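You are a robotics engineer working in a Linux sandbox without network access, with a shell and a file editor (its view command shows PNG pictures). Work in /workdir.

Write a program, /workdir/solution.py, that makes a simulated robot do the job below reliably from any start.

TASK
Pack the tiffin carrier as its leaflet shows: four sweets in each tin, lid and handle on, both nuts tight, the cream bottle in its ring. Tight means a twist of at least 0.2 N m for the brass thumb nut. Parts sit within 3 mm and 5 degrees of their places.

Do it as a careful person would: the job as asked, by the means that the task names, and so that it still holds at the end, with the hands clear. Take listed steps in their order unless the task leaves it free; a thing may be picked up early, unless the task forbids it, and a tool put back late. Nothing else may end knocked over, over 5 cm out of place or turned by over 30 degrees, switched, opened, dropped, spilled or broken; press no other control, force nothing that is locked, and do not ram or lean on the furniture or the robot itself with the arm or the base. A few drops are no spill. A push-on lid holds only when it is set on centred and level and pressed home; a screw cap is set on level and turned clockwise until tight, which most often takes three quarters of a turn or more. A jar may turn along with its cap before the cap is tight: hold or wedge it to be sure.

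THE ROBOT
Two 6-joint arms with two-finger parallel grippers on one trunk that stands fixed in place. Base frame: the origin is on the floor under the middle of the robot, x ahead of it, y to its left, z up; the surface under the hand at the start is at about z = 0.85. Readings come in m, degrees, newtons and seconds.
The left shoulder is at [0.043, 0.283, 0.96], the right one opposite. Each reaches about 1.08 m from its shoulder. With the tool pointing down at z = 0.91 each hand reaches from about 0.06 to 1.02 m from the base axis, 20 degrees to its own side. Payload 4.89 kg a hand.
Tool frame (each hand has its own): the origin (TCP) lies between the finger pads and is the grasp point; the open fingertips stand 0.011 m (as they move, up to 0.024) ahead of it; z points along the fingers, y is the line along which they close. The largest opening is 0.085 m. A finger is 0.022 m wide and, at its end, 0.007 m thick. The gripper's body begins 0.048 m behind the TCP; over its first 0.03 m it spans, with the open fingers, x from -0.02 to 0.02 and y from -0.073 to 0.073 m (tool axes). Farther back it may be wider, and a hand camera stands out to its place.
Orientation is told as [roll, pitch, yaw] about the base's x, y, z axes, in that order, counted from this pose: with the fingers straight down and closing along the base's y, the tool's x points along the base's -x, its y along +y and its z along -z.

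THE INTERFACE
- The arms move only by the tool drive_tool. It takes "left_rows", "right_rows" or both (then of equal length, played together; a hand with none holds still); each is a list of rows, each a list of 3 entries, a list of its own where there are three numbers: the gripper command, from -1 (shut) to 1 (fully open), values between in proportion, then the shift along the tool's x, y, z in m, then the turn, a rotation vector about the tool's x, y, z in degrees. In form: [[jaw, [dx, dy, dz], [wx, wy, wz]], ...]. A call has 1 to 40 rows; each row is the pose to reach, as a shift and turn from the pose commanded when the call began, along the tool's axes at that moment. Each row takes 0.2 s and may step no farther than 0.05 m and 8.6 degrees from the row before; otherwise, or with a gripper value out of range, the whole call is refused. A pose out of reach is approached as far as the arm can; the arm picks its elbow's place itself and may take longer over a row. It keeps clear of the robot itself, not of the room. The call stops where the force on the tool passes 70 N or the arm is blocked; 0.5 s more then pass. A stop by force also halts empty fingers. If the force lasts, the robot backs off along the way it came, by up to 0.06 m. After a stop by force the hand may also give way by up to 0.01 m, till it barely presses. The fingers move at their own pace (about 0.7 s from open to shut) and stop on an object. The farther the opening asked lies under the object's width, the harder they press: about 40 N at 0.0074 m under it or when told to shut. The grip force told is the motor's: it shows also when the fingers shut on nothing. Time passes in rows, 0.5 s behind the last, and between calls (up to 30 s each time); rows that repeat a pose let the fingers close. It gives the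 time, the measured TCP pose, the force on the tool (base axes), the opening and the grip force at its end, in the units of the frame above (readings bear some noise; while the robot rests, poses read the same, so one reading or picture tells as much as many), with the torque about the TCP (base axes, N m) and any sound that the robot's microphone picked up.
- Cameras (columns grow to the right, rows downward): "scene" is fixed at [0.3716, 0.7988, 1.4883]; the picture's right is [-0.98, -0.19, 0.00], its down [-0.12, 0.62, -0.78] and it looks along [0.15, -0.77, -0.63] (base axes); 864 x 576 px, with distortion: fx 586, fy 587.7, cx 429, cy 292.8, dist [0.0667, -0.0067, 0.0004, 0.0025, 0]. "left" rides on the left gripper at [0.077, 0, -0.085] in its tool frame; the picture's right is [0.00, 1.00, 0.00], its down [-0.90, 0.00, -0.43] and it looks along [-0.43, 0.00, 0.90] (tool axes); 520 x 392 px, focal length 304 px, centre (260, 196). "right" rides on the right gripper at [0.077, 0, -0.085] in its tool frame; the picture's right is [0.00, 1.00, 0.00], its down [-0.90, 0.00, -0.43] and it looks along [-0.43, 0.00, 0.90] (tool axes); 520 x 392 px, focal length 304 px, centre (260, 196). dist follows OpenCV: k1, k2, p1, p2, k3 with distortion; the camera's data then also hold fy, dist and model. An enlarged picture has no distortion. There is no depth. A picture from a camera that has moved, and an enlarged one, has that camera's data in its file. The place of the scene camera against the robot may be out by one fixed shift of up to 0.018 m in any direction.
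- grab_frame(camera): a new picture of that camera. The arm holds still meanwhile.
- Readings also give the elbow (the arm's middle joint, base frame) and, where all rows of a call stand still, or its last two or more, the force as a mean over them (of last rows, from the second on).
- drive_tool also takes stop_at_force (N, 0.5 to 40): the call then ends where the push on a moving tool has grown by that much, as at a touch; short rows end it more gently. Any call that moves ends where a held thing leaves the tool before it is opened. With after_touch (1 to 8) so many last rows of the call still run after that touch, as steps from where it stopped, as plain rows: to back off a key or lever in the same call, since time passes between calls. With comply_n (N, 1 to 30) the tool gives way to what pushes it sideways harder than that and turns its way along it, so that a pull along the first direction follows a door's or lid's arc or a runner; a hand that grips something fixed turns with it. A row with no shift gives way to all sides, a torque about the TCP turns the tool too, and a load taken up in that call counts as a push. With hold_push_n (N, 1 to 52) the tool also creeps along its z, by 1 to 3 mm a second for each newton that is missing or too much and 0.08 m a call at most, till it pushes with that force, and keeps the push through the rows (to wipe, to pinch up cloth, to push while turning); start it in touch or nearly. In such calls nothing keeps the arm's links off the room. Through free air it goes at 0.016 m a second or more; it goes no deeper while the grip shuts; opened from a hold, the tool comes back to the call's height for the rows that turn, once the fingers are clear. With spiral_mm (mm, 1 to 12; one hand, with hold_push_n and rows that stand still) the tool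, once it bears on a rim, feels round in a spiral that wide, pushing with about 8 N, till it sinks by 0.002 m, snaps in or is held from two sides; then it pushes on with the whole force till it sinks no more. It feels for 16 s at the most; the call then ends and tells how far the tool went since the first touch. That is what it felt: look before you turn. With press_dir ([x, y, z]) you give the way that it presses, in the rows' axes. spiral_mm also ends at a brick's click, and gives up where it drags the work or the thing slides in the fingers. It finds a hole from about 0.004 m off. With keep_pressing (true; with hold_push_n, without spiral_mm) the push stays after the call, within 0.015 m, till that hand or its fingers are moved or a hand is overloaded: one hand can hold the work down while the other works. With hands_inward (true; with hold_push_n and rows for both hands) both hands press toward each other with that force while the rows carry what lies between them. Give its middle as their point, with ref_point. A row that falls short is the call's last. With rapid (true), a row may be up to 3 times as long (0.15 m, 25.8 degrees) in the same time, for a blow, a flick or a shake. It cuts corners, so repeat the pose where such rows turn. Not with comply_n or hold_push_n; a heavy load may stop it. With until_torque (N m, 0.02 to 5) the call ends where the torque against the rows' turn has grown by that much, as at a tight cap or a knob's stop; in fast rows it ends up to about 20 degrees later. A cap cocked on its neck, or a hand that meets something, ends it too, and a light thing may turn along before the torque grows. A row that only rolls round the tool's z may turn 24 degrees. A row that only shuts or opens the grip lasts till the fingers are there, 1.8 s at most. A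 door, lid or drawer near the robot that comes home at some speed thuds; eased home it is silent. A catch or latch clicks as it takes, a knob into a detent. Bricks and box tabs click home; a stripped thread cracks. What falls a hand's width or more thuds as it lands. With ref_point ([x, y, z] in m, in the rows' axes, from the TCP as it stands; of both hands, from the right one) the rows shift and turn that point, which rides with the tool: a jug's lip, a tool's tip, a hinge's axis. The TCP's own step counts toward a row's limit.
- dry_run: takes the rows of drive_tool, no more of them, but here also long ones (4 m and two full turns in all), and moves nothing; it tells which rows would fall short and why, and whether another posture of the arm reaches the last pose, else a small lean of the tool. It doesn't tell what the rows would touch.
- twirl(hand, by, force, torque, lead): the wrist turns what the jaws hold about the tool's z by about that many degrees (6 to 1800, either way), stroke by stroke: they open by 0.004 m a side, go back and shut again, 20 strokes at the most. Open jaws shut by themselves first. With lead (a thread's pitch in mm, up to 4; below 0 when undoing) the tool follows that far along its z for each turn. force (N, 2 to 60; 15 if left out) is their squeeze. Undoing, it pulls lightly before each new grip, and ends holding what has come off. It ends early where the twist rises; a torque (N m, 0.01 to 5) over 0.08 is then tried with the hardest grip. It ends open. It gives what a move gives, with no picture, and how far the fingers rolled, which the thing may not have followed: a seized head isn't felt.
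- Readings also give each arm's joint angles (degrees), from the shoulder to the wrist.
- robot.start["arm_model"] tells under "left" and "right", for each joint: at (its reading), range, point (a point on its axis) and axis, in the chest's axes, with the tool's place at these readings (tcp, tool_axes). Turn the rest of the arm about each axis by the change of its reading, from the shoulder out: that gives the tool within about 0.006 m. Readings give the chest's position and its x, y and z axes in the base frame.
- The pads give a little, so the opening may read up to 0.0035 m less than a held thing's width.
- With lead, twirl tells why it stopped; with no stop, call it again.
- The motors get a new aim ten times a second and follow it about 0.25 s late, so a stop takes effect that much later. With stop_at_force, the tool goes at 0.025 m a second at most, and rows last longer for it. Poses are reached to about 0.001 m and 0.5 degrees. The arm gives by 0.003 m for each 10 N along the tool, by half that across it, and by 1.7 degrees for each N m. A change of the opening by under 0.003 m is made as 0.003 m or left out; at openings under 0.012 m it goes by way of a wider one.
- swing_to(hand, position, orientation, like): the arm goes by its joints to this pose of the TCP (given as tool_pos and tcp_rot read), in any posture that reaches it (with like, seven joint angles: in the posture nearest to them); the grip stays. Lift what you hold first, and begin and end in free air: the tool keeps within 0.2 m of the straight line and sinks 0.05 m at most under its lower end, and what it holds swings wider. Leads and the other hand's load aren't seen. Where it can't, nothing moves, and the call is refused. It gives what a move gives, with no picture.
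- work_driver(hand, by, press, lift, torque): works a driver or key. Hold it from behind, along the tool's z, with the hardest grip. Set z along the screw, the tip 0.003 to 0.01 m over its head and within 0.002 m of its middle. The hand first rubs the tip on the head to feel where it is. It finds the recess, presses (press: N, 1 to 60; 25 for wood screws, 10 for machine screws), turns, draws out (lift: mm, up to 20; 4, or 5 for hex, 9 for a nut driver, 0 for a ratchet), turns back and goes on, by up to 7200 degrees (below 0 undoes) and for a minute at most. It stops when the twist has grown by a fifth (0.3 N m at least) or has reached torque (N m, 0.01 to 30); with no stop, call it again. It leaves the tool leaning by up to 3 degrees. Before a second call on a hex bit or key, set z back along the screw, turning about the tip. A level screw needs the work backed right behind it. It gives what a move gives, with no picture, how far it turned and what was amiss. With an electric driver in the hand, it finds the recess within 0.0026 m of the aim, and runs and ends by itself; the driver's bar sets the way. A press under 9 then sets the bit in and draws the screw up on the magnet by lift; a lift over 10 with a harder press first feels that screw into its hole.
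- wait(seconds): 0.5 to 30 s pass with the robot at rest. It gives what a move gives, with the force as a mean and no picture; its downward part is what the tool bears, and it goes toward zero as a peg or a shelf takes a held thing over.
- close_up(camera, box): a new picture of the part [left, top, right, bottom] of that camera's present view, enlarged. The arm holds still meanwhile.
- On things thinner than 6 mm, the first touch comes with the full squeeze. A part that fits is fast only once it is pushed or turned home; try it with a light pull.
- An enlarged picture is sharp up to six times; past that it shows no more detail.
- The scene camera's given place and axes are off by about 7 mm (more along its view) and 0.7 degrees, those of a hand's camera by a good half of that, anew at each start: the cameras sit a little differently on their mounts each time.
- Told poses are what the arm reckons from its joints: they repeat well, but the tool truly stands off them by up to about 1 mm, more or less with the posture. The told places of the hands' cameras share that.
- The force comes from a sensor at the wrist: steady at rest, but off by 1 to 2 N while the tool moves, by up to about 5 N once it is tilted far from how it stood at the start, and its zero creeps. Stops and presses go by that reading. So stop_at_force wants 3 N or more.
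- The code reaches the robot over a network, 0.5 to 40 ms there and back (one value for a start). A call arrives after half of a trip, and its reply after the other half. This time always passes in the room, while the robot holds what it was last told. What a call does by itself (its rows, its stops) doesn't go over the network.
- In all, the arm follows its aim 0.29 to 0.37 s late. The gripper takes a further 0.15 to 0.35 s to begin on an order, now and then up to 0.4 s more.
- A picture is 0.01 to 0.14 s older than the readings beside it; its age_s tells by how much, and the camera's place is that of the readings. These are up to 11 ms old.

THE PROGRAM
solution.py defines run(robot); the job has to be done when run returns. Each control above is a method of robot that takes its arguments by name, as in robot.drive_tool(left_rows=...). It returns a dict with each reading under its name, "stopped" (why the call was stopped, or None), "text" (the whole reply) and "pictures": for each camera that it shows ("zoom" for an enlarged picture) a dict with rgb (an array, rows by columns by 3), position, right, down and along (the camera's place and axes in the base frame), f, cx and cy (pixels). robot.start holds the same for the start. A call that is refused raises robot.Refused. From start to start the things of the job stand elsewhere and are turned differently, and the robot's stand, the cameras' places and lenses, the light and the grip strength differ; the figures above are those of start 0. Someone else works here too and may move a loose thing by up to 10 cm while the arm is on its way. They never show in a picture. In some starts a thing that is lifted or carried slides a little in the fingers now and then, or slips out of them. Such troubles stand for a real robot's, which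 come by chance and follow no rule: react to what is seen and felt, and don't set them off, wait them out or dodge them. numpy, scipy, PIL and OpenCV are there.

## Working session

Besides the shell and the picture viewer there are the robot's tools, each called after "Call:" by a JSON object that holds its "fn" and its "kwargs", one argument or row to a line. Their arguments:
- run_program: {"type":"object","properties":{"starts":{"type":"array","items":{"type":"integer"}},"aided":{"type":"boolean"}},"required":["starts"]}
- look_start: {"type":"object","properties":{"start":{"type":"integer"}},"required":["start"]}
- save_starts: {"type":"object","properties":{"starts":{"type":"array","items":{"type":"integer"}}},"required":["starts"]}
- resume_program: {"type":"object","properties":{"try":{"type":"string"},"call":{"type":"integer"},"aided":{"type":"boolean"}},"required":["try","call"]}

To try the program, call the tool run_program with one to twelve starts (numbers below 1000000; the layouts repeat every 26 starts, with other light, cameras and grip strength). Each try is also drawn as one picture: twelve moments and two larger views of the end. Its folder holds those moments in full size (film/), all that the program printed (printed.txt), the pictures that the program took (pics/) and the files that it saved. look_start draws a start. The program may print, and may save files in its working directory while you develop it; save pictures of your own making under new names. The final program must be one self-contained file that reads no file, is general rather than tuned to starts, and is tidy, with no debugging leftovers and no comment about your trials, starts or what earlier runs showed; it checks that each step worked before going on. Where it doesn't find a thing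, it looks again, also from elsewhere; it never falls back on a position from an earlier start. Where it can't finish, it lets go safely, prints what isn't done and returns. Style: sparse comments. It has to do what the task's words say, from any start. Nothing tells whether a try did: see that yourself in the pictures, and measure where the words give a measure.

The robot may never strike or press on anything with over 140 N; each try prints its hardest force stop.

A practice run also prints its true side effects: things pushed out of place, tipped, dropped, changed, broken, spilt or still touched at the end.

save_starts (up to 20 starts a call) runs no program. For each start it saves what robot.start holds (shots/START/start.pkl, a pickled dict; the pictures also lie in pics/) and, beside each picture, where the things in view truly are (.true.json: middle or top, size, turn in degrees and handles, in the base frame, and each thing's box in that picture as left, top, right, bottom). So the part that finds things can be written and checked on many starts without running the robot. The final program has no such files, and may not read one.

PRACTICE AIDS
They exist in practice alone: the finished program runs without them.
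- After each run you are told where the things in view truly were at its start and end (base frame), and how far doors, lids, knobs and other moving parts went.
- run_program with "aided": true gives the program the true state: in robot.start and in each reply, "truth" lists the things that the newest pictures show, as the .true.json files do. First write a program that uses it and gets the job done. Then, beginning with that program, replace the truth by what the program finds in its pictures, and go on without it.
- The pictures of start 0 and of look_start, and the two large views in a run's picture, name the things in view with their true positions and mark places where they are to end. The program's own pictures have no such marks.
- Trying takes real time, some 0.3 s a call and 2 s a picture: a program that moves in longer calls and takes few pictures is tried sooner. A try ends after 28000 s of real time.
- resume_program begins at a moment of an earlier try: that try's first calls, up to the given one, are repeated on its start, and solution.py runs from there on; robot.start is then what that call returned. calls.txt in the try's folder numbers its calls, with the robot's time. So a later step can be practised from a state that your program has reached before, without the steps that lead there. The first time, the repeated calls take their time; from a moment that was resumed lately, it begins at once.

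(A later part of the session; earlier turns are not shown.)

```bash
cd /workdir; for d in runs/024_*; do echo "#$d"; python3 dev/lg.py $(basename $d) | cut -c1-230; done
```

```text
#runs/024_start26
   129 survey coc 71/29 64/25 58 56 | gol 50 47/24 43 41 | flo 60 56 55 40 | thu 59 27/90 | cre 52 | gre 100 | yel 100 | pin 100 | lid 100 | han 100
129/66s green : i0.94 l(746,326 t0) g4.0/28.5 T5.2 L[0.1 0.5 0.7]t0.1 0.95
166/144s yellow: i0.96 l(671,155 t0) g4.0/28.7 T5.6 L[0.1 0.3 0.1]t0.1 0.96
203/193s pink t: i0.93 r(495,-359 t0) g4.0/28.8 T6.1 L[-0.4  0.2  1.1]t0.0 0.92
241/246s lid: i0.80 l(467,354 t0) g49.9/28.0 T4.9 L[ 0.1 -0.1 -0.4]t0.2 0.71
281/291s handle: i0.96 r(485,-130 t0) g15.6/26.9 T3.9 T10.2 T12.2 T15.8 T13.2 T11.2 T3. L[ 0.3 -1.2  0.6]t0.7 0.84
345/360s thumb : ithu.62 l(534,180 t0) g26.4/25.0 .43 .46 .47 .45 T9.6 .44 T3.6
   381 twirl 1700 0.1 rolled 1030.0 strokes 7 None []
   382 twirl 670.0 0.1 rolled 670.0 strokes 5 None []
     z173.2s.61
392/525s thumb : ithu.39 r(424,-79 t86) g26.4/18.7 .31
   409 TROUBLE -> the right arm did not arrive (stopped in row 5 (right hand): the held thing left the tool; the commanded pose is now the measured one)
   498 survey coc 74/27 69/24 61 57 | gol 57/23 51 48 47 | flo 61 61 37 24 | thu 46/85 | cre 53
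498/581s thumb : ithu.45 r(414,-93 t86) g26.4/19.0 .38 .41 .45 T1.5 ASIDE
529/643s thumb : ithu.46 r(540,59 t85) g26.4/19.0 .17 .25
   548 TROUBLE -> there is no room to set the thumb nut down
   548 Traceback (most recent call last):
  File "solution.py", line 1692, in run
    packer.advance()
    ~~~~~~~~~~~~~~^^
  File "solution.py", line 1800, in _advance
    return _adv(self)
  File "solution.py", line 1521, in advance
    self.set_aside(arm)
    ~~~~~~~~~~~~~~^^^^^
  File "solution.py", line 1781, in g
    try: r = f(self, *a, **k)
             ~^^^^^^^^^^^^^^^
  File "solution.py", line 1461, in set_aside
    raise Trouble(f'there is no room to set the {kind.name} down')
<run_path>.Trouble: there is no room to set the thumb nut down
During handling of the above exception, another exception occurred:
Traceback (most recent call last):
  File "solution.py", line 1834, in run
    try: (EXPERIMENT or _run)(robot)
         ~~~~~~~~~~~~~~~~~~~~^^^^^^^
  File "solution.py", line 1695, in run
    packer.recover()
    ~~~~~~~~~~~~~~^^
  File "solution.py", line 1807, in _recover
    return _rec(self)
  File "solution.py", line 1473, in recover
    self.set_aside(arm)
    ~~~~~~~~~~~~~~^^^^^
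  File "solution.py", line 1781, in g
    try: r = f(self, *a, **k)
             ~^^^^^^^^^^^^^^^
  File "solution.py", line 1461, in set_aside
    raise Trouble(f'there is no room to set the {kind.name} down')
<run_path>.Trouble: there is no room to set the thumb nut down
   548 END
#runs/024_start33
d
   128 survey coc 58 57 56 51 | gol 47 47/25 42 42 21/92 | flo 58 57 55 42 | thu 53 52 | cre 33 | gre 100 | yel 100 | pin 100 | lid 100 | han 100
128/62s green : i0.91 l(665,340 t0) g4.0/20.5 T5.3 L[ 0.1 -0.   0.3]t0.1 0.94
160/138s yellow: i0.95 l(619,155 t0) g4.0/20.2 T5. L[-0.2 -1.1 -0.3]t0.2 0.95
192/180s pink t: i0.92 r(424,-384 t0) g4.0/19.9 T5.9 L[ 0.9 -0.9  0.4]t0.0 0.91
233/228s lid: i0.71 l(439,362 t1) g49.9/20.6 T8.6 T8.8 T8.4 T8.3 T9.2 T8.9 T8.6 T8.8
   297 TROUBLE -> the lid does not go on the rods
     T1.2 ASIDE
   394 survey coc 57 56 54 53 | gol 45 44 32/26 30 22/78 | flo 57 53 50 37 | thu 58 55 | cre 62 | lid 100 | han 100
394/323s lid: i0.75 l(551,190 t0) g49.9/20.8 T4.4 L[-0.1 -0.8 -0.1]t0.2 0.72
427/389s handle: i0.88 r(403,-113 t0) g15.6/18.5
   450 TROUBLE -> the right arm did not arrive (stopped in row 4 (right hand): the held thing left the tool; the commanded pose is now the measured one)
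   541 survey coc 58 55 54 52 | gol 47 45 45 43/26 21/21 | flo 58 54 52 47 | thu 59 57 | cre 74 | han 100
541/438s handle: i0.82 r(401,-113 t0) g15.6/20.6 T5.3 L[ 0.5 -0.4  0.4]t0.5 0.88
580/501s thumb : ithu.60 l(432,16 t0) g26.8/22.5 .44 .46
   606 TROUBLE -> the left arm did not arrive (stopped in row 5 (left hand): the held thing left the tool; the commanded pose is now the measured one)
   695 survey coc 61 56 54 53 | gol 45 41 39 25/87 24 21/92 | flo 58 57 54 41 | thu 52 35 | cre 54
695/549s thumb : ithu.53 l(396,101 t0) g26.8/22.3 .16 .37 .52 .49 T2.8
   742 twirl 1700 0.1 rolled 1030.0 strokes 7 None []
   743 twirl 670.0 0.1 rolled 670.0 strokes 5 None []
     z172.2s.50
752/730s thumb : ithu.35 r(407,34 t0) g24.8/18.7 .40 .44
   781 TROUBLE -> the right arm did not arrive (stopped in row 6 (right hand): the held thing left the tool; the commanded pose is now the measured one)
   781 exit
   781 END
#runs/024_start41
d
   135 survey coc 63/24 56 51 50 | gol 55/28 49 48/24 48 | flo 62/25 56 56 46 | thu 62 60/16 | cre 81 21/84 20/86 | gre 100 | yel 100 | pin 100 | lid 100 | han 100
135/62s green : i0.94 l(530,310 t0) g3.8/39.2 T5.1 L[ 0.7 -0.6  0.1]t0.2 0.95
192/140s yellow: i0.96 l(520,104 t0) g3.8/39.5 T5.2 L[ 1.1 -0.1  0.2]t0.1 0.95
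234/182s pink t: i0.92 r(358,-385 t0) g3.8/39.6 T5. L[ 0.5 -0.5  0.3]t0.2 0.91
281/234s lid: i0.73 l(329,278 t0) g50.0/37.2 T4.1 L[ 0.7  0.4 -0.1]t0.3 0.72
324/277s handle: i0.99 r(335,-180 t0) g15.7/40.6 T5.7 L[ 0.4 -1.   0.2]t0.7 0.80
363/321s thumb : ithu.63 r(351,-37 t0) g26.2/42.0 .48 .52 .41 .40 T4.6
   396 twirl 1700 0.1 rolled 1060.0 strokes 7 None []
   397 twirl 640.0 0.1 rolled 640.0 strokes 5 None []
     z172.6s.56
405/474s thumb : ithu.59 igol.16 icre.25 igol.12 icre.19 igol.15 igol.05 igol.07
   467 TROUBLE -> no thumb nut was found that can be taken
   560 survey coc 62/24 59 54 50 | gol 54/28 50/23 47 31 | flo 69/24 56 53 32 | thu 58/16 | cre 69 23/88
560/554s thumb : ithu.61 igol.14 icre.25 icre.15 igol.18 igol.13
   607 TROUBLE -> no thumb nut was found that can be taken
   699 survey coc 59/23 53 52 49 | gol 55/27 44 42 42/24 21/89 21/22 | flo 69/24 54 53 41 | thu 62/13 | cre 80 20/87
699/650s thumb : ithu.59 igol.16 igol.13 igol.11
   743 TROUBLE -> a view is out of reach
   836 survey coc 62/23 57 55 53 | gol 57/27 45 34 25/22 21 | flo 58/25 56 55 42 | thu 58 | cre 80 21/84
836/737s thumb : ithu.60 igol.48 igol.14 igol.18 igol.14 icre.22 igol.11 igol.07
   901 TROUBLE -> no thumb nut was found that can be taken
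   901 exit
   901 END
#runs/024_start48
   130 survey coc 64 59 59 58 | gol 54 47 46 45 21/92 21/90 | flo 60 59 53 39 | thu 51 49/47 | cre 70 | gre 100 | yel 100 | pin 100 | lid 100 | han 100
130/69s green : i0.92 l(655,399 t0) g4.0/38.9 T5.4 L[ 0.   0.2 -0.1]t0.1 0.91
162/147s yellow: i0.94 l(621,204 t0) g4.0/38.3 T5.2 L[ 0.7  0.2 -0.2]t0.1 0.92
195/192s pink t: i0.93 r(417,-302 t0) g4.0/38.6 T5.1 L[-0.8 -0.1 -0.1]t0.1 0.94
233/244s lid: i0.74 l(437,421 t0) g50.1/36.5 T9.7 T8.9 T8.9 T8.7 T9.2
   284 TROUBLE -> the carrier is not where it was
     T1.6 ASIDE
   379 survey coc 63 58 57 55 | gol 51 50 47 34 | flo 61 57 52 39 | thu 53 53/42 | cre | lid 100 | han 100
379/331s lid: i0.76 l(588,250 t0) g50.1/35.8 T5.1 L[-0.4  0.4 -0.2]t0.1 0.69
413/400s handle: i0.80 l(428,-27 t0) g15.6/37.3 T5.9 L[0.7 1.  0.1]t0.5 0.82
450/442s thumb : ithu.60 l(456,186 t0) g26.4/24.5 .48 .47
   476 TROUBLE -> the left arm did not arrive (stopped in row 10 (left hand): the held thing left the tool; the commanded pose is now the measured one)
   567 survey coc 65 55 55 49 | gol 54 50 50 45 21/87 21/85 21/22 | flo 62 60 52 33 | thu 48/46 42 | cre 58
567/492s thumb : ithu.43 l(577,168 t0) g24.8/22.0 .45 .38 .39 .42 T11.6 .40 T12. .44 T11.3 .43 T10.8 .42 T10.9 .44 T11.4 .39 T11.9 .41 T10.9
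   631 TROUBLE -> the nut does not go on the rod
     .39 T1.8 ASIDE
   726 survey coc 62 62 59 58 | gol 53 46 45 43 23 22/92 21/92 | flo 58 58 53 39 | thu 52/46 42 | cre 66
726/607s thumb : ithu.41 r(488,-49 t0) g24.8/20.2 .46 .48 .43 .44 T13.8 .46 T10.4 .45 T10.7 .45 T10.9 .45 T10.5 .45 T10.8 .48 T11.2 .44 T10.9
   790 TROUBLE -> the nut does not go on the rod
   790 exit
   790 END
```

```bash
cd /workdir; cat > dev/slides.py <<'E'
import re,sys,glob
for d in sorted(sum((glob.glob(f'/workdir/runs/{a}*') for a in sys.argv[1:]),[])):
    out=[];cur=None
    for l in open(d+'/log.txt',errors='replace'):
        if '] seek ' in l: cur=[l.split()[4][:3]+':']; out.append(cur); first=None
        m=re.search(r'regard_load .*\((\S+) (\S+) (\S+) t(\S+) y(\S+)\)',l)
        if m and cur:
            v=[float(x) for x in m.groups()]
            if first is None: first=v; cur.append('z%.0f'%v[2])
            d_=[v[0]-first[0],v[2]-first[2],v[3]-first[3]]
            if max(abs(d_[0]),abs(d_[1]))>1.5 or abs(d_[2])>2: cur.append('(%.1f,%.1f,%.0f)'%tuple(d_)); first=v
        if 'held thing left' in l and 'TROUBLE' in l and cur: cur.append('LOST')
    print(d[-11:],' '.join(''.join(c) for c in out))
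E
python3 dev/slides.py 018 021 023 024; python3 dev/lg.py 024_start33 233 270 -v 'regard|load_seen|touch|seek|fit (meas|pick)' | cut -c1-125 | head -18; python3 dev/lg.py 024_start26 300 345 -v 'regard|touch' | cut -c1-125;  python3 dev/lg.py 024_start41 405 430 -v 'ident|dry' | cut -c1-170 | head -5; ls runs/024_start33/ov_02[4-6]* runs/024_start48/ov_0[56]*insp* runs/024_start26/ov_0[345]*insp* | sed 's/.*ov_//' | tr '\n' ' '
```

```text
018_start26 gre:z917(-746.1,-864.7,179)(666.4,973.4,-179)(-665.5,-973.3,179) coc:z928(-753.2,-905.8,178)(688.2,1036.3,-179)(-688.3,-1036.1,179)(687.6,884.0,-164)(-687.0,-882.3,149) coc:z928(-559.2,-905.9,179)(690.2,1040.2,-179)(-689.9,-1041.8,178)(688.8,885.8,-163)(-688.2,-883.6,146)
018_start28 
021_start26 coc:z22 coc:z23 coc:z25 coc:z22 coc:z22 coc:z22 yel:z52(-0.6,4.3,-0)
023_start28 gre:z52 yel:z51 pin:z52 lid:z32 han:z66 thu:z20
023_start29 gre:z51 yel: yel:z52 pin:z51 lid:z32 han:z64 thu:z21
023_start33 gre:z52 yel: yel:z55 pin:z52 lid:z32
023_start48 gre:z52 yel:z52 pin: pin:
024_start26 gre:z51 yel:z51 pin:z51(0.4,2.6,-0) lid:z32 han:z64(1.9,3.2,-4)(2.4,2.9,-4)(-1.4,0.9,2) thu:z21 thu:LOST thu:z19 thu:z16
024_start33 gre:z52(0.2,4.9,-0) yel:z51 pin:z51 lid:z33(0.5,2.6,-0) lid:z32 han:LOST han:z64 thu:z20LOST thu:z21 thu:z20LOST
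024_start41 gre:z51 yel:z51 pin:z51 lid:z32 han:z63(1.0,0.9,-2) thu:z21
024_start48 gre:z51 yel:z51 pin:z50 lid:z32(-0.1,1.7,0) lid:z32 han:z65 thu:z20LOST thu:z20(0.0,2.4,0) thu:z20(0.0,3.1,0)
233 fit measure (616.4 -20.2 952.4 t0.0 y90.0) moved [ 0. -0. -0.] 0.0 share 0.91
233 fit measure (615.5 -19.6 858.0 t0.0 y90.1) moved [ 0. -0.3 0. ] 0.1 share 0.83
240 fit measure (615.1 -20.6 952.1 t0.2 y90.0) moved [-1.3 -0.3 -0.3] 0.2 share 0.91
240 fit measure (614.2 -20.0 858.0 t0.0 y90.1) moved [ 0. -0. 0.] 0.0 share 0.85
250 seek left lid (439.1 361.8 858.8 t0.7 y164.9) hold [439. 362. 891.] yaw -105 lean [-1. -0. 0.]
253 touch left False left [0.2 0. 0.3] F [ 0.4 -0.1 -0.2] T [0. 0.05 0.01]
256 fit load_seen (438.5 362.1 918.4 t0.4 y165.0) moved [-0.3 -0. -0.2] 0.7 share 0.81
256 fit load_seen (438.5 362.0 918.4 t0.7 y165.0) moved [ 0.2 1.6 -0.3] 5.8 share 0.79
256 fit load_seen (438.5 362.2 918.5 t0.1 y165.0) moved [-0.7 -1.7 -0.2] 5.7 share 0.77
256 regard_load lid (-0.2 -0.6 32.7 t179.6 y-89.6) w 49.9 sq 20.2
258 fit load_seen (613.5 -20.3 1051.6 t0.2 y-90.4) moved [-0.5 0.3 -2.6] 0.5 share 0.67
258 fit load_seen (613.7 -20.3 1051.8 t1.0 y-90.3) moved [-2.1 0.3 -2.6] 4.9 share 0.45
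258 fit load_seen (613.4 -20.3 1051.7 t0.3 y-90.4) moved [ 1.3 0.3 -2.6] 5.8 share 0.66
258 regard_load lid (0.3 -0.3 35.3 t179.5 y-89.1) w 49.6 sq 19.3
259 fit measure (615.6 -20.7 952.1 t0.2 y90.0) moved [ 0.5 -0.2 0. ] 0.0 share 0.75
259 fit measure (614.7 -20.1 858.0 t0.0 y90.1) moved [ 0. 0.1 -0. ] 0.1 share 1.00
261 touch left True left [0.5 0.2 8.6] F [ 1.1 -0.1 0.5] T [0.11 0.15 0.01]
263 fit load_seen (614.2 -20.3 1034.9 t0.3 y-89.9) moved [-0.2 -0.3 0.2] 0.2 share 0.67
301 regard_load handle (0.8 0.7 64.5 t176.7 y179.3) w 15.6 sq 27.2
303 regard_load handle (0.5 1.0 65.2 t177.2 y179.1) w 15.6 sq 27.8
306 touch right True left [0.7 0.2 3.9] F [ 0.2 1. -0.6] T [-0.14 0.02 0.01]
308 regard_load handle (2.7 0.2 67.7 t172.4 y179.5) w 15.6 sq 27.4
311 touch right True left [ 0. -0.6 10.2] F [-0.1 0.9 -1.4] T [-0.18 0. 0.01]
313 regard_load handle (2.4 0.3 68.8 t173.2 y179.6) w 15.6 sq 27.6
316 touch right True left [ 0.2 0.6 12.2] F [-0.2 0.3 -0.9] T [-0.07 -0.02 0.01]
318 regard_load handle (5.1 0.5 70.6 t168.7 y179.6) w 15.6 sq 26.8
321 touch right True left [-0.3 -0. 15.8] F [ 0.1 0.8 -0.1] T [-0.25 0.04 0.02]
323 regard_load handle (4.4 0.4 71.5 t170.2 y179.5) w 15.6 sq 27.2
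326 touch right True left [-0.2 -0.2 13.2] F [ 0.5 1. -0.7] T [-0.16 0.07 0.02]
328 regard_load handle (3.7 0.5 71.5 t170.8 y179.5) w 15.6 sq 26.9
331 touch right True left [ 0.4 0. 11.2] F [ 0. 1.3 -1.2] T [-0.19 -0.01 0. ]
333 regard_load handle (3.4 0.5 70.9 t171.6 y179.6) w 15.6 sq 27.3
336 touch right False left [-0.2 0.1 0.3] F [ 0.2 0.9 -0.6] T [-0.16 0.03 0.03]
337 touch right True left [-0.5 1. 3. ] F [-0.8 3.7 1.3] T [-0.27 0.04 0.05]
  File "solution.py", line 1692, in run
    packer.advance()
    ~~~~~~~~~~~~~~^^
  File "solution.py", line 1800, in _advance
    return _adv(self)
  File "solution.py", line 1521, in advance
    self.set_aside(arm)
    ~~~~~~~~~~~~~~^^^^^
  File "solution.py", line 1781, in g
    try: r = f(self, *a, **k)
             ~^^^^^^^^^^^^^^^
  File "solution.py", line 1461, in set_aside
    raise Trouble(f'there is no room to set the {kind.name} down')
<run_path>.Trouble: there is no room to set the thumb nut down
During handling of the above exception, another exception occurred:
Traceback (most recent call last):
  File "solution.py", line 1834, in run
    try: (EXPERIMENT or _run)(robot)
         ~~~~~~~~~~~~~~~~~~~~^^^^^^^
  File "solution.py", line 1695, in run
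    packer.recover()
    ~~~~~~~~~~~~~~^^
  File "solution.py", line 1807, in _recover
    return _rec(self)
  File "solution.py", line 1473, in recover
    self.set_aside(arm)
    ~~~~~~~~~~~~~~^^^^^
  File "solution.py", line 1781, in g
    try: r = f(self, *a, **k)
             ~^^^^^^^^^^^^^^^
  File "solution.py", line 1461, in set_aside
    raise Trouble(f'there is no room to set the {kind.name} down')
<run_path>.Trouble: there is no room to set the thumb nut down
421 identify inspect thumb nut (279.6 -26.3 859.9 t0.1 y-0.0) score 0.59 
428 identify inspect golden yolk sweet (591.9 -500.4 865.8 t87.6 y-3.2) score 0.16 
0360_0112_inspect.jpg 0400_0126_inspect.jpg 0513_0131_inspect.jpg 0541_0138_inspect.jpg 0240_0050_measure.jpg 0240_0051_measure.jpg 0248_0052_inspect.jpg 0252_0053_close_in.jpg 0256_0054_load_seen.jpg 0256_0055_load_seen.jpg 0256_0056_load_seen.jpg 0258_0057_load_seen.jpg 0258_0058_load_seen.jpg 0258_0059_load_seen.jpg 0259_0060_measure.jpg 0259_0061_measure.jpg 0263_0062_load_seen.jpg 0263_0063_load_seen.jpg 0263_0064_load_seen.jpg 0264_0065_measure.jpg 0264_0066_measure.jpg 0268_0067_load_seen.jpg 0268_0068_load_seen.jpg 0268_0069_load_seen.jpg 0269_0070_measure.jpg 0269_0071_measure.jpg 0580_0127_inspect.jpg 
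```

```bash
cd /workdir; ls; wc -l src/*
```

```text
dev
pics
runs
shots
solution.py
src
start0
  142 src/00_head.py
  184 src/10_shapes.py
  303 src/20_vision.py
  176 src/25_parts.py
  223 src/30_arm.py
  253 src/40_cell.py
  414 src/50_job.py
 1695 total
```

```bash
cd /workdir; cat src/00_head.py src/10_shapes.py
```

```text
"""Packs the tiffin carrier: tins, sweets, lid, handle, nuts and bottle, guided by the hand cameras."""
import collections
import contextlib
import copy
import itertools
import re

import cv2
import numpy as np
from scipy.linalg import block_diag
from scipy.ndimage import gaussian_filter1d, maximum_filter
from scipy.spatial import cKDTree
from scipy.spatial.transform import Rotation

MM = 0.001
TABLE = 0.850
BOARD = 0.858
UP = np.array([0.0, 0.0, 1.0])
LEVEL = np.array([1.0, 1.0, 0.0])
DOWN = np.diag([-1.0, 1.0, -1.0])
PICTURE = np.array([520, 392])
CAMERA_AT = np.array([0.077, 0.0, -0.085])
CAMERA_AXES = np.array([[0, -0.90317, -0.42928], [1, 0, 0], [0, -0.42928, 0.90317]])


class Trouble(Exception):
    """A step did not work."""


# ---------------------------------------------------------------- geometry

def vec(*values):
    return np.array(values, float)


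def norm(v):
    return np.linalg.norm(v, axis=-1)


def unit(v):
    return v / (norm(v)[..., None] + 1e-12)


def turn(rotvec):
    return Rotation.from_rotvec(rotvec, degrees=True).as_matrix()


def turn_vector(R):
    return Rotation.from_matrix(R).as_rotvec(degrees=True)


def turn_onto(a, b):
    return turn(unit(np.cross(a, b)) * np.degrees(np.arccos(np.clip(a @ b, -1, 1))))


def spin(yaw):
    return turn([0, 0, yaw])


def heading(yaw):
    return vec(np.cos(np.radians(yaw)), np.sin(np.radians(yaw)), 0)


def bearing(v):
    return np.degrees(np.arctan2(v[1], v[0]))


def wrap(angle, period=360):
    return (angle + period / 2) % period - period / 2


def tilt_of(axis):
    return np.degrees(np.arccos(np.clip(axis[2], -1, 1)))


def lean_of(axis):
    """The rotation vector that tips the vertical onto this axis."""
    return unit(np.cross(UP, axis) + [1e-9, 0, 0]) * tilt_of(axis)


def tool_axes(yaw, lean=(0, 0, 0)):
    return turn(lean) @ spin(yaw) @ DOWN


def yaw_and_lean(R):
    lean = lean_of(-R[:, 2])
    return bearing(-(turn(-lean) @ R)[:, 0]), lean


class Pose:
    def __init__(self, p, R=np.eye(3)):
        self.p, self.R = np.array(p, float), np.array(R, float)

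    def __matmul__(self, other):
        return Pose(self.p + self.R @ other.p, self.R @ other.R)

    def __call__(self, points):
        return points @ self.R.T + self.p

    def local(self, points):
        return (points - self.p) @ self.R

    def inverse(self):
        return Pose(-self.p @ self.R, self.R.T)

    def shifted(self, shift):
        return Pose(self.p + shift, self.R)

    def raised(self, height):
        return self.shifted(UP * height)

    def at_height(self, z):
        return self.raised(z - self.p[2])

    def backed(self, distance):
        return self.shifted(-self.R[:, 2] * distance)

    def spun(self, yaw):
        return Pose(self.p, self.R @ spin(yaw))

    def gap(self, other):
        return norm(other.p - self.p), norm(turn_vector(self.R.T @ other.R))

    @property
    def axis(self):
        return self.R[:, 2]

    @property
    def tilt(self):
        return tilt_of(self.axis)

    @property
    def yaw(self):
        return bearing(self.R[:, 0])


MOUNT = Pose(CAMERA_AT, CAMERA_AXES)


def correction(six):
    return Pose(six[:3], Rotation.from_rotvec(six[3:]).as_matrix())


# ---------------------------------------------------------------- shapes (millimetres, from each thing's own base)

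EDGE_CUES = ('any', 'blue', 'gold', 'steel', 'dark')


def curve(points, tangent, normal, cue, foot=0, radius=0):
    table = np.zeros((len(points), 12))
    table[:, :3], table[:, 3:6], table[:, 6:9] = points * MM, tangent, normal
    table[:, 9:] = EDGE_CUES.index(cue), foot * MM, radius * MM
    return table


def circle(centre, radius, count, cue='any', side=1, foot=0, span=(0, 360)):
    """A level edge; its cue colour lies inside (side 1) or outside (side -1). A wall reaches foot below it."""
    angle = np.radians(span[0] + (np.arange(count) + 0.5) / count * (span[1] - span[0]))
    radial = np.column_stack([np.cos(angle), np.sin(angle), 0 * angle])
    return curve(vec(*centre) + radius * radial, np.cross(UP, radial), side * radial, cue, foot)


def line(a, b, count, normal, cue='any', radius=0):
    a, b = vec(*a), vec(*b)
    return curve(a + (np.arange(count)[:, None] + 0.5) / count * (b - a), unit(b - a), normal, cue, radius=radius)


def bar(a, b, count, radius, cue='any'):
    return np.vstack([line(a, b, count, (0, 0, 0), cue, side * radius) for side in (1, -1)])


def both_ends(*curves):
    half = np.vstack(curves)
    other = half.copy()
    other[:, [0, 1, 3, 4, 6, 7]] *= -1
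    return np.vstack([half, other])


class Outline:
    """The edges of a large part. hides tells which points the part itself covers."""

    def __init__(self, *curves, hides=None):
        self.table, self.hides = np.vstack(curves), hides

    def edges(self, eye):
        points, tangent, normal = self.table[:, :3], self.table[:, 3:6], self.table[:, 6:9]
        cue, foot, radius = self.table[:, 9:].T
        across = unit(np.cross(tangent, eye - points))
        wall_shows = ((eye - points) * normal).sum(1) > 0
        points = points + radius[:, None] * across - (foot * wall_shows)[:, None] * UP
        normal = normal + np.sign(radius)[:, None] * across
        shown = np.ones(len(points), bool) if self.hides is None else ~self.hides(points, eye)
        return points, tangent, normal, cue.astype(int), shown


def crossing(points, eye, z):
    return points + (eye - points) * ((z - points[:, 2]) / (eye[2] - points[:, 2]))[:, None]


def tin_hides(points, eye):
    at_rim = norm(crossing(points, eye, 48 * MM)[:, :2])
    return (points[:, 2] < 40 * MM) & np.where(points[:, 2] < 20 * MM, at_rim > 57 * MM, at_rim < 64 * MM)


def handle_hides(points, eye):
    at_grip = crossing(points, eye, 50 * MM)
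    return (points[:, 2] < 30 * MM) & (abs(at_grip[:, 0]) < 36 * MM) & (abs(at_grip[:, 1]) < 11 * MM)


def lugs(z, radius=9.0):
    return both_ends(circle((75, 0, z), 4, 16), circle((75, 0, z), radius, 16, span=(-120, 120)))


def tin_outline(slots):
    rings = [circle((x, y, 13.8), r, 20, 'gold', side, 5) for x, y in slots for r, side in ((18.8, 1), (16.6, -1))]
    return Outline(TIN_RIM, lugs(38.2), *rings, hides=tin_hides)


def rods_outline(low, sides):
    return Outline(*(bar((75 * side, 0, low), (75 * side, 0, 173), 16, 3) for side in sides),
                   *(circle((75 * side, 0, 174.5), 2.6, 12) for side in sides))


ROD, ROD_TOP, NUT_SEAT, PITCH = 75 * MM, 175 * MM, 162.4 * MM, 1 * MM
SLOTS = [(x, y) for y in (-24.5, 24.5) for x in (24.5, -24.5)]
TIN_RIM = np.vstack([circle((0, 0, 46.7), 62.3, 72, 'blue'), circle((0, 0, 46.8), 59.5, 72, 'blue', -1)])
TIN = tin_outline(SLOTS)
TIN_LUGS, LID_LUGS = Outline(lugs(38.2), hides=tin_hides), Outline(lugs(9.5))
LID = Outline(circle((0, 0, 7.8), 62.4, 60, 'blue'), circle((0, 0, 9.7), 59.1, 48, 'dark', -1),
              circle((0, 0, 19.8), 24.9, 28, 'dark'), circle((0, 0, 19.8), 22.5, 28, 'dark', -1), lugs(9.5))
HANDLE = Outline(lugs(16.2, 9.6), both_ends(line((-68, 8.9, 15.7), (68, 8.9, 15.7), 14, (0, 1, 0))),
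                 bar((-29, 0, 51), (29, 0, 51), 8, 7.9), hides=handle_hides)
HANDLE_ON_LID = Outline(HANDLE.table, circle((0, 0, -1.7), 62.4, 60, 'blue'), hides=handle_hides)
BOTTLE_RING = np.vstack([circle((0, 92.3, 25.7), 20.2, 24), circle((0, 92.3, 25.7), 16.3, 24)])
FRAME = Outline(both_ends(circle((0, 0, 6), 63, 30, span=(12, 168)), line((63, 11.5, 6), (86, 11.5, 6), 6, (0, 1, 0)),
                          line((63, -11.5, 6), (86, -11.5, 6), 6, (0, -1, 0)), line((86.5, -10, 6), (86.5, 10, 6), 6, (1, 0, 0))),
                BOTTLE_RING)
BOARD_HALF = vec(165, 400) * MM
BOARD_EDGE = Outline(both_ends(line((165, -400, 0), (165, 400, 0), 80, (1, 0, 0), 'gold'),
                               line((-165, 400, 0), (165, 400, 0), 40, (0, 1, 0), 'gold')))


class Lathe:
    """A small round part, given by its profile (radius, height) from the bottom up. Its origin is its middle.

    Of the profile's corners, rims show wherever they are seen and brows only in outline, as do the faces in walls."""

    def __init__(self, profile, rims, brows, walls):
        self.profile = np.array(profile) * MM
        self.height, self.radius = self.profile[-1, 1], self.profile[:, 0].max()
        self.profile[:, 1] -= self.height / 2
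        self.rims, self.brows, self.walls, self.strain = rims, brows, walls, np.eye(3)
        self.slope = unit(np.diff(self.profile, axis=0))
        spread = [self.face(k, np.arange(16) * np.pi / 8, np.tile([0.35, 0.7], 8)) for k in range(len(self.slope))]
        points, normal = np.array(spread).transpose(1, 0, 2, 3)
        self.samples = points, normal, norm(points[..., :2]) * norm(np.diff(self.profile, axis=0))[:, None] / MM ** 2

    def face(self, k, angle, share):
        """Points on face k, with their outward normals."""
        r, z = (self.profile[k] + np.outer(share + 0 * angle, self.profile[k + 1] - self.profile[k])).T
        radial = np.column_stack([np.cos(angle), np.sin(angle), 0 * angle])
        return r[:, None] * radial + z[:, None] * UP, self.slope[k, 1] * radial - self.slope[k, 0] * UP

    def edges(self, eye):
        parts = []
        for k in self.rims + self.brows:
            angle = np.linspace(0, 2 * np.pi, int(self.profile[k, 0] / MM * 2), endpoint=False)
            (points, upper), (_, lower) = self.face(k, angle, 0), self.face(k - 1, angle, 1)
            above, below = (((eye - points) * normal).sum(1) > 0 for normal in (upper, lower))
            parts.append((points, unit(np.cross(UP, points)), above | below if k in self.rims else above ^ below))
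        for k in self.walls:
            (r, z), (dr, dz) = self.profile[k], self.slope[k]
            graze = (dz * r + dr * (eye[2] - z)) / (dz * norm(eye[:2]) + 1e-9)
            count = int(norm(self.profile[k + 1] - self.profile[k]) / MM / 3 * min(norm(unit(eye)[:2]) + 0.2, 1)) + 1
            angle = np.radians(bearing(eye)) + np.arccos(np.clip(graze, -1, 1)) * np.repeat([1, -1], count)
            points = self.face(k, angle, np.tile((np.arange(count) + 0.5) / count, 2))[0]
            parts.append((points, dr * unit(points * LEVEL) + dz * UP, np.full(2 * count, abs(graze) < 0.85)))
        points, tangent, shown = map(np.concatenate, zip(*parts))
        points, tangent = points @ self.strain, tangent @ self.strain
        return points, tangent, unit(np.cross(tangent, eye - points)), np.zeros(len(points), int), shown

    def skin(self, eye):
        """Points on each face, with the area that each stands for as seen from eye."""
        points, normal, area = self.samples
        return points @ self.strain, np.maximum((unit(eye - points) * normal).sum(-1), 0) * area

    def depth(self, axis):
        """How far the part reaches below its middle when its axis stands so."""
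        return np.max(self.profile[:, 0] * norm(axis[:2]) - self.profile[:, 1] * axis[2])


SWEET = Lathe([(0, 0), (14.7, 2), (16.5, 19), (11, 24.5), (0, 26)], rims=[1, 2], brows=[], walls=[1, 2])
PUDDING = Lathe([(0, 0), (14.7, 2), (16.7, 19), (15.5, 18), (0, 20)], rims=[1, 3], brows=[], walls=[1])
NUT = Lathe([(0, 0), (8, 0), (13.5, 4.8), (13.5, 14.7), (7.5, 18), (0, 19)], rims=[1, 2, 3], brows=[4], walls=[2, 3])
BOTTLE = Lathe([(0, 0), (15, 0), (15, 50), (10.25, 61.5), (10.25, 73), (0, 73)], rims=[1, 4], brows=[], walls=[1, 3])

ROUND = Outline(circle((0, 0, 15), 14, 24), circle((0, 0, 17), 16.5, 24))


def spaced(low, high, step=5):
    return np.linspace(low, high, int(abs(high - low) / step) + 2)


def turned(profile, x=0, y=0):
    """Points on the surface that a profile (radius, height) sweeps about an upright axis."""
    rings = [a + share * (b - a) for a, b in zip(np.array(profile[:-1]), np.array(profile[1:]))
             for share in np.linspace(0, 1, int(norm(b - a) / 5) + 2)]
    return MM * np.array([(x + r * np.cos(a), y + r * np.sin(a), z) for r, z in rings
                          for a in np.linspace(0, 2 * np.pi, int(1.5 * r) + 4, endpoint=False)])


def block(*ranges, step=5):
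    return MM * np.array(list(itertools.product(*(spaced(*span, step) for span in ranges))))


def lug_solids(low, high):
    return [turned([(9.5, low), (9.5, high), (4, high)], x) for x in (75, -75)]


TIN_SOLIDS = [np.vstack([turned([(62.4, 0), (62.4, 48), (59.5, 48), (59.5, 14)])]
                        + [turned([(18.8, 13.8), (16.6, 13.8)], x, y) for x, y in SLOTS])] + lug_solids(35, 38.2)
LID_SOLIDS = [turned([(62.4, 0), (62.4, 9.7), (25, 9.7)]), turned([(25, 9.7), (25, 19.8), (0, 19.8)])] + lug_solids(6, 9.5)
HANDLE_SOLIDS = [block((-68, 68), (-9, 9), (12, 16)), block((-33, 33), (-8, 8), (43, 58)),
                 block((31, 33), (-7, 7), (16, 43)), block((-33, -31), (-7, 7), (16, 43))] + lug_solids(0, 16.2)
FRAME_SOLIDS = [turned([(63, 0), (63, 6)]), turned([(20.2, 0), (20.2, 25.7), (16.3, 25.7)], 0, 92.3),
                turned([(3, 6), (3, 175)], 75), turned([(3, 6), (3, 175)], -75)]
```

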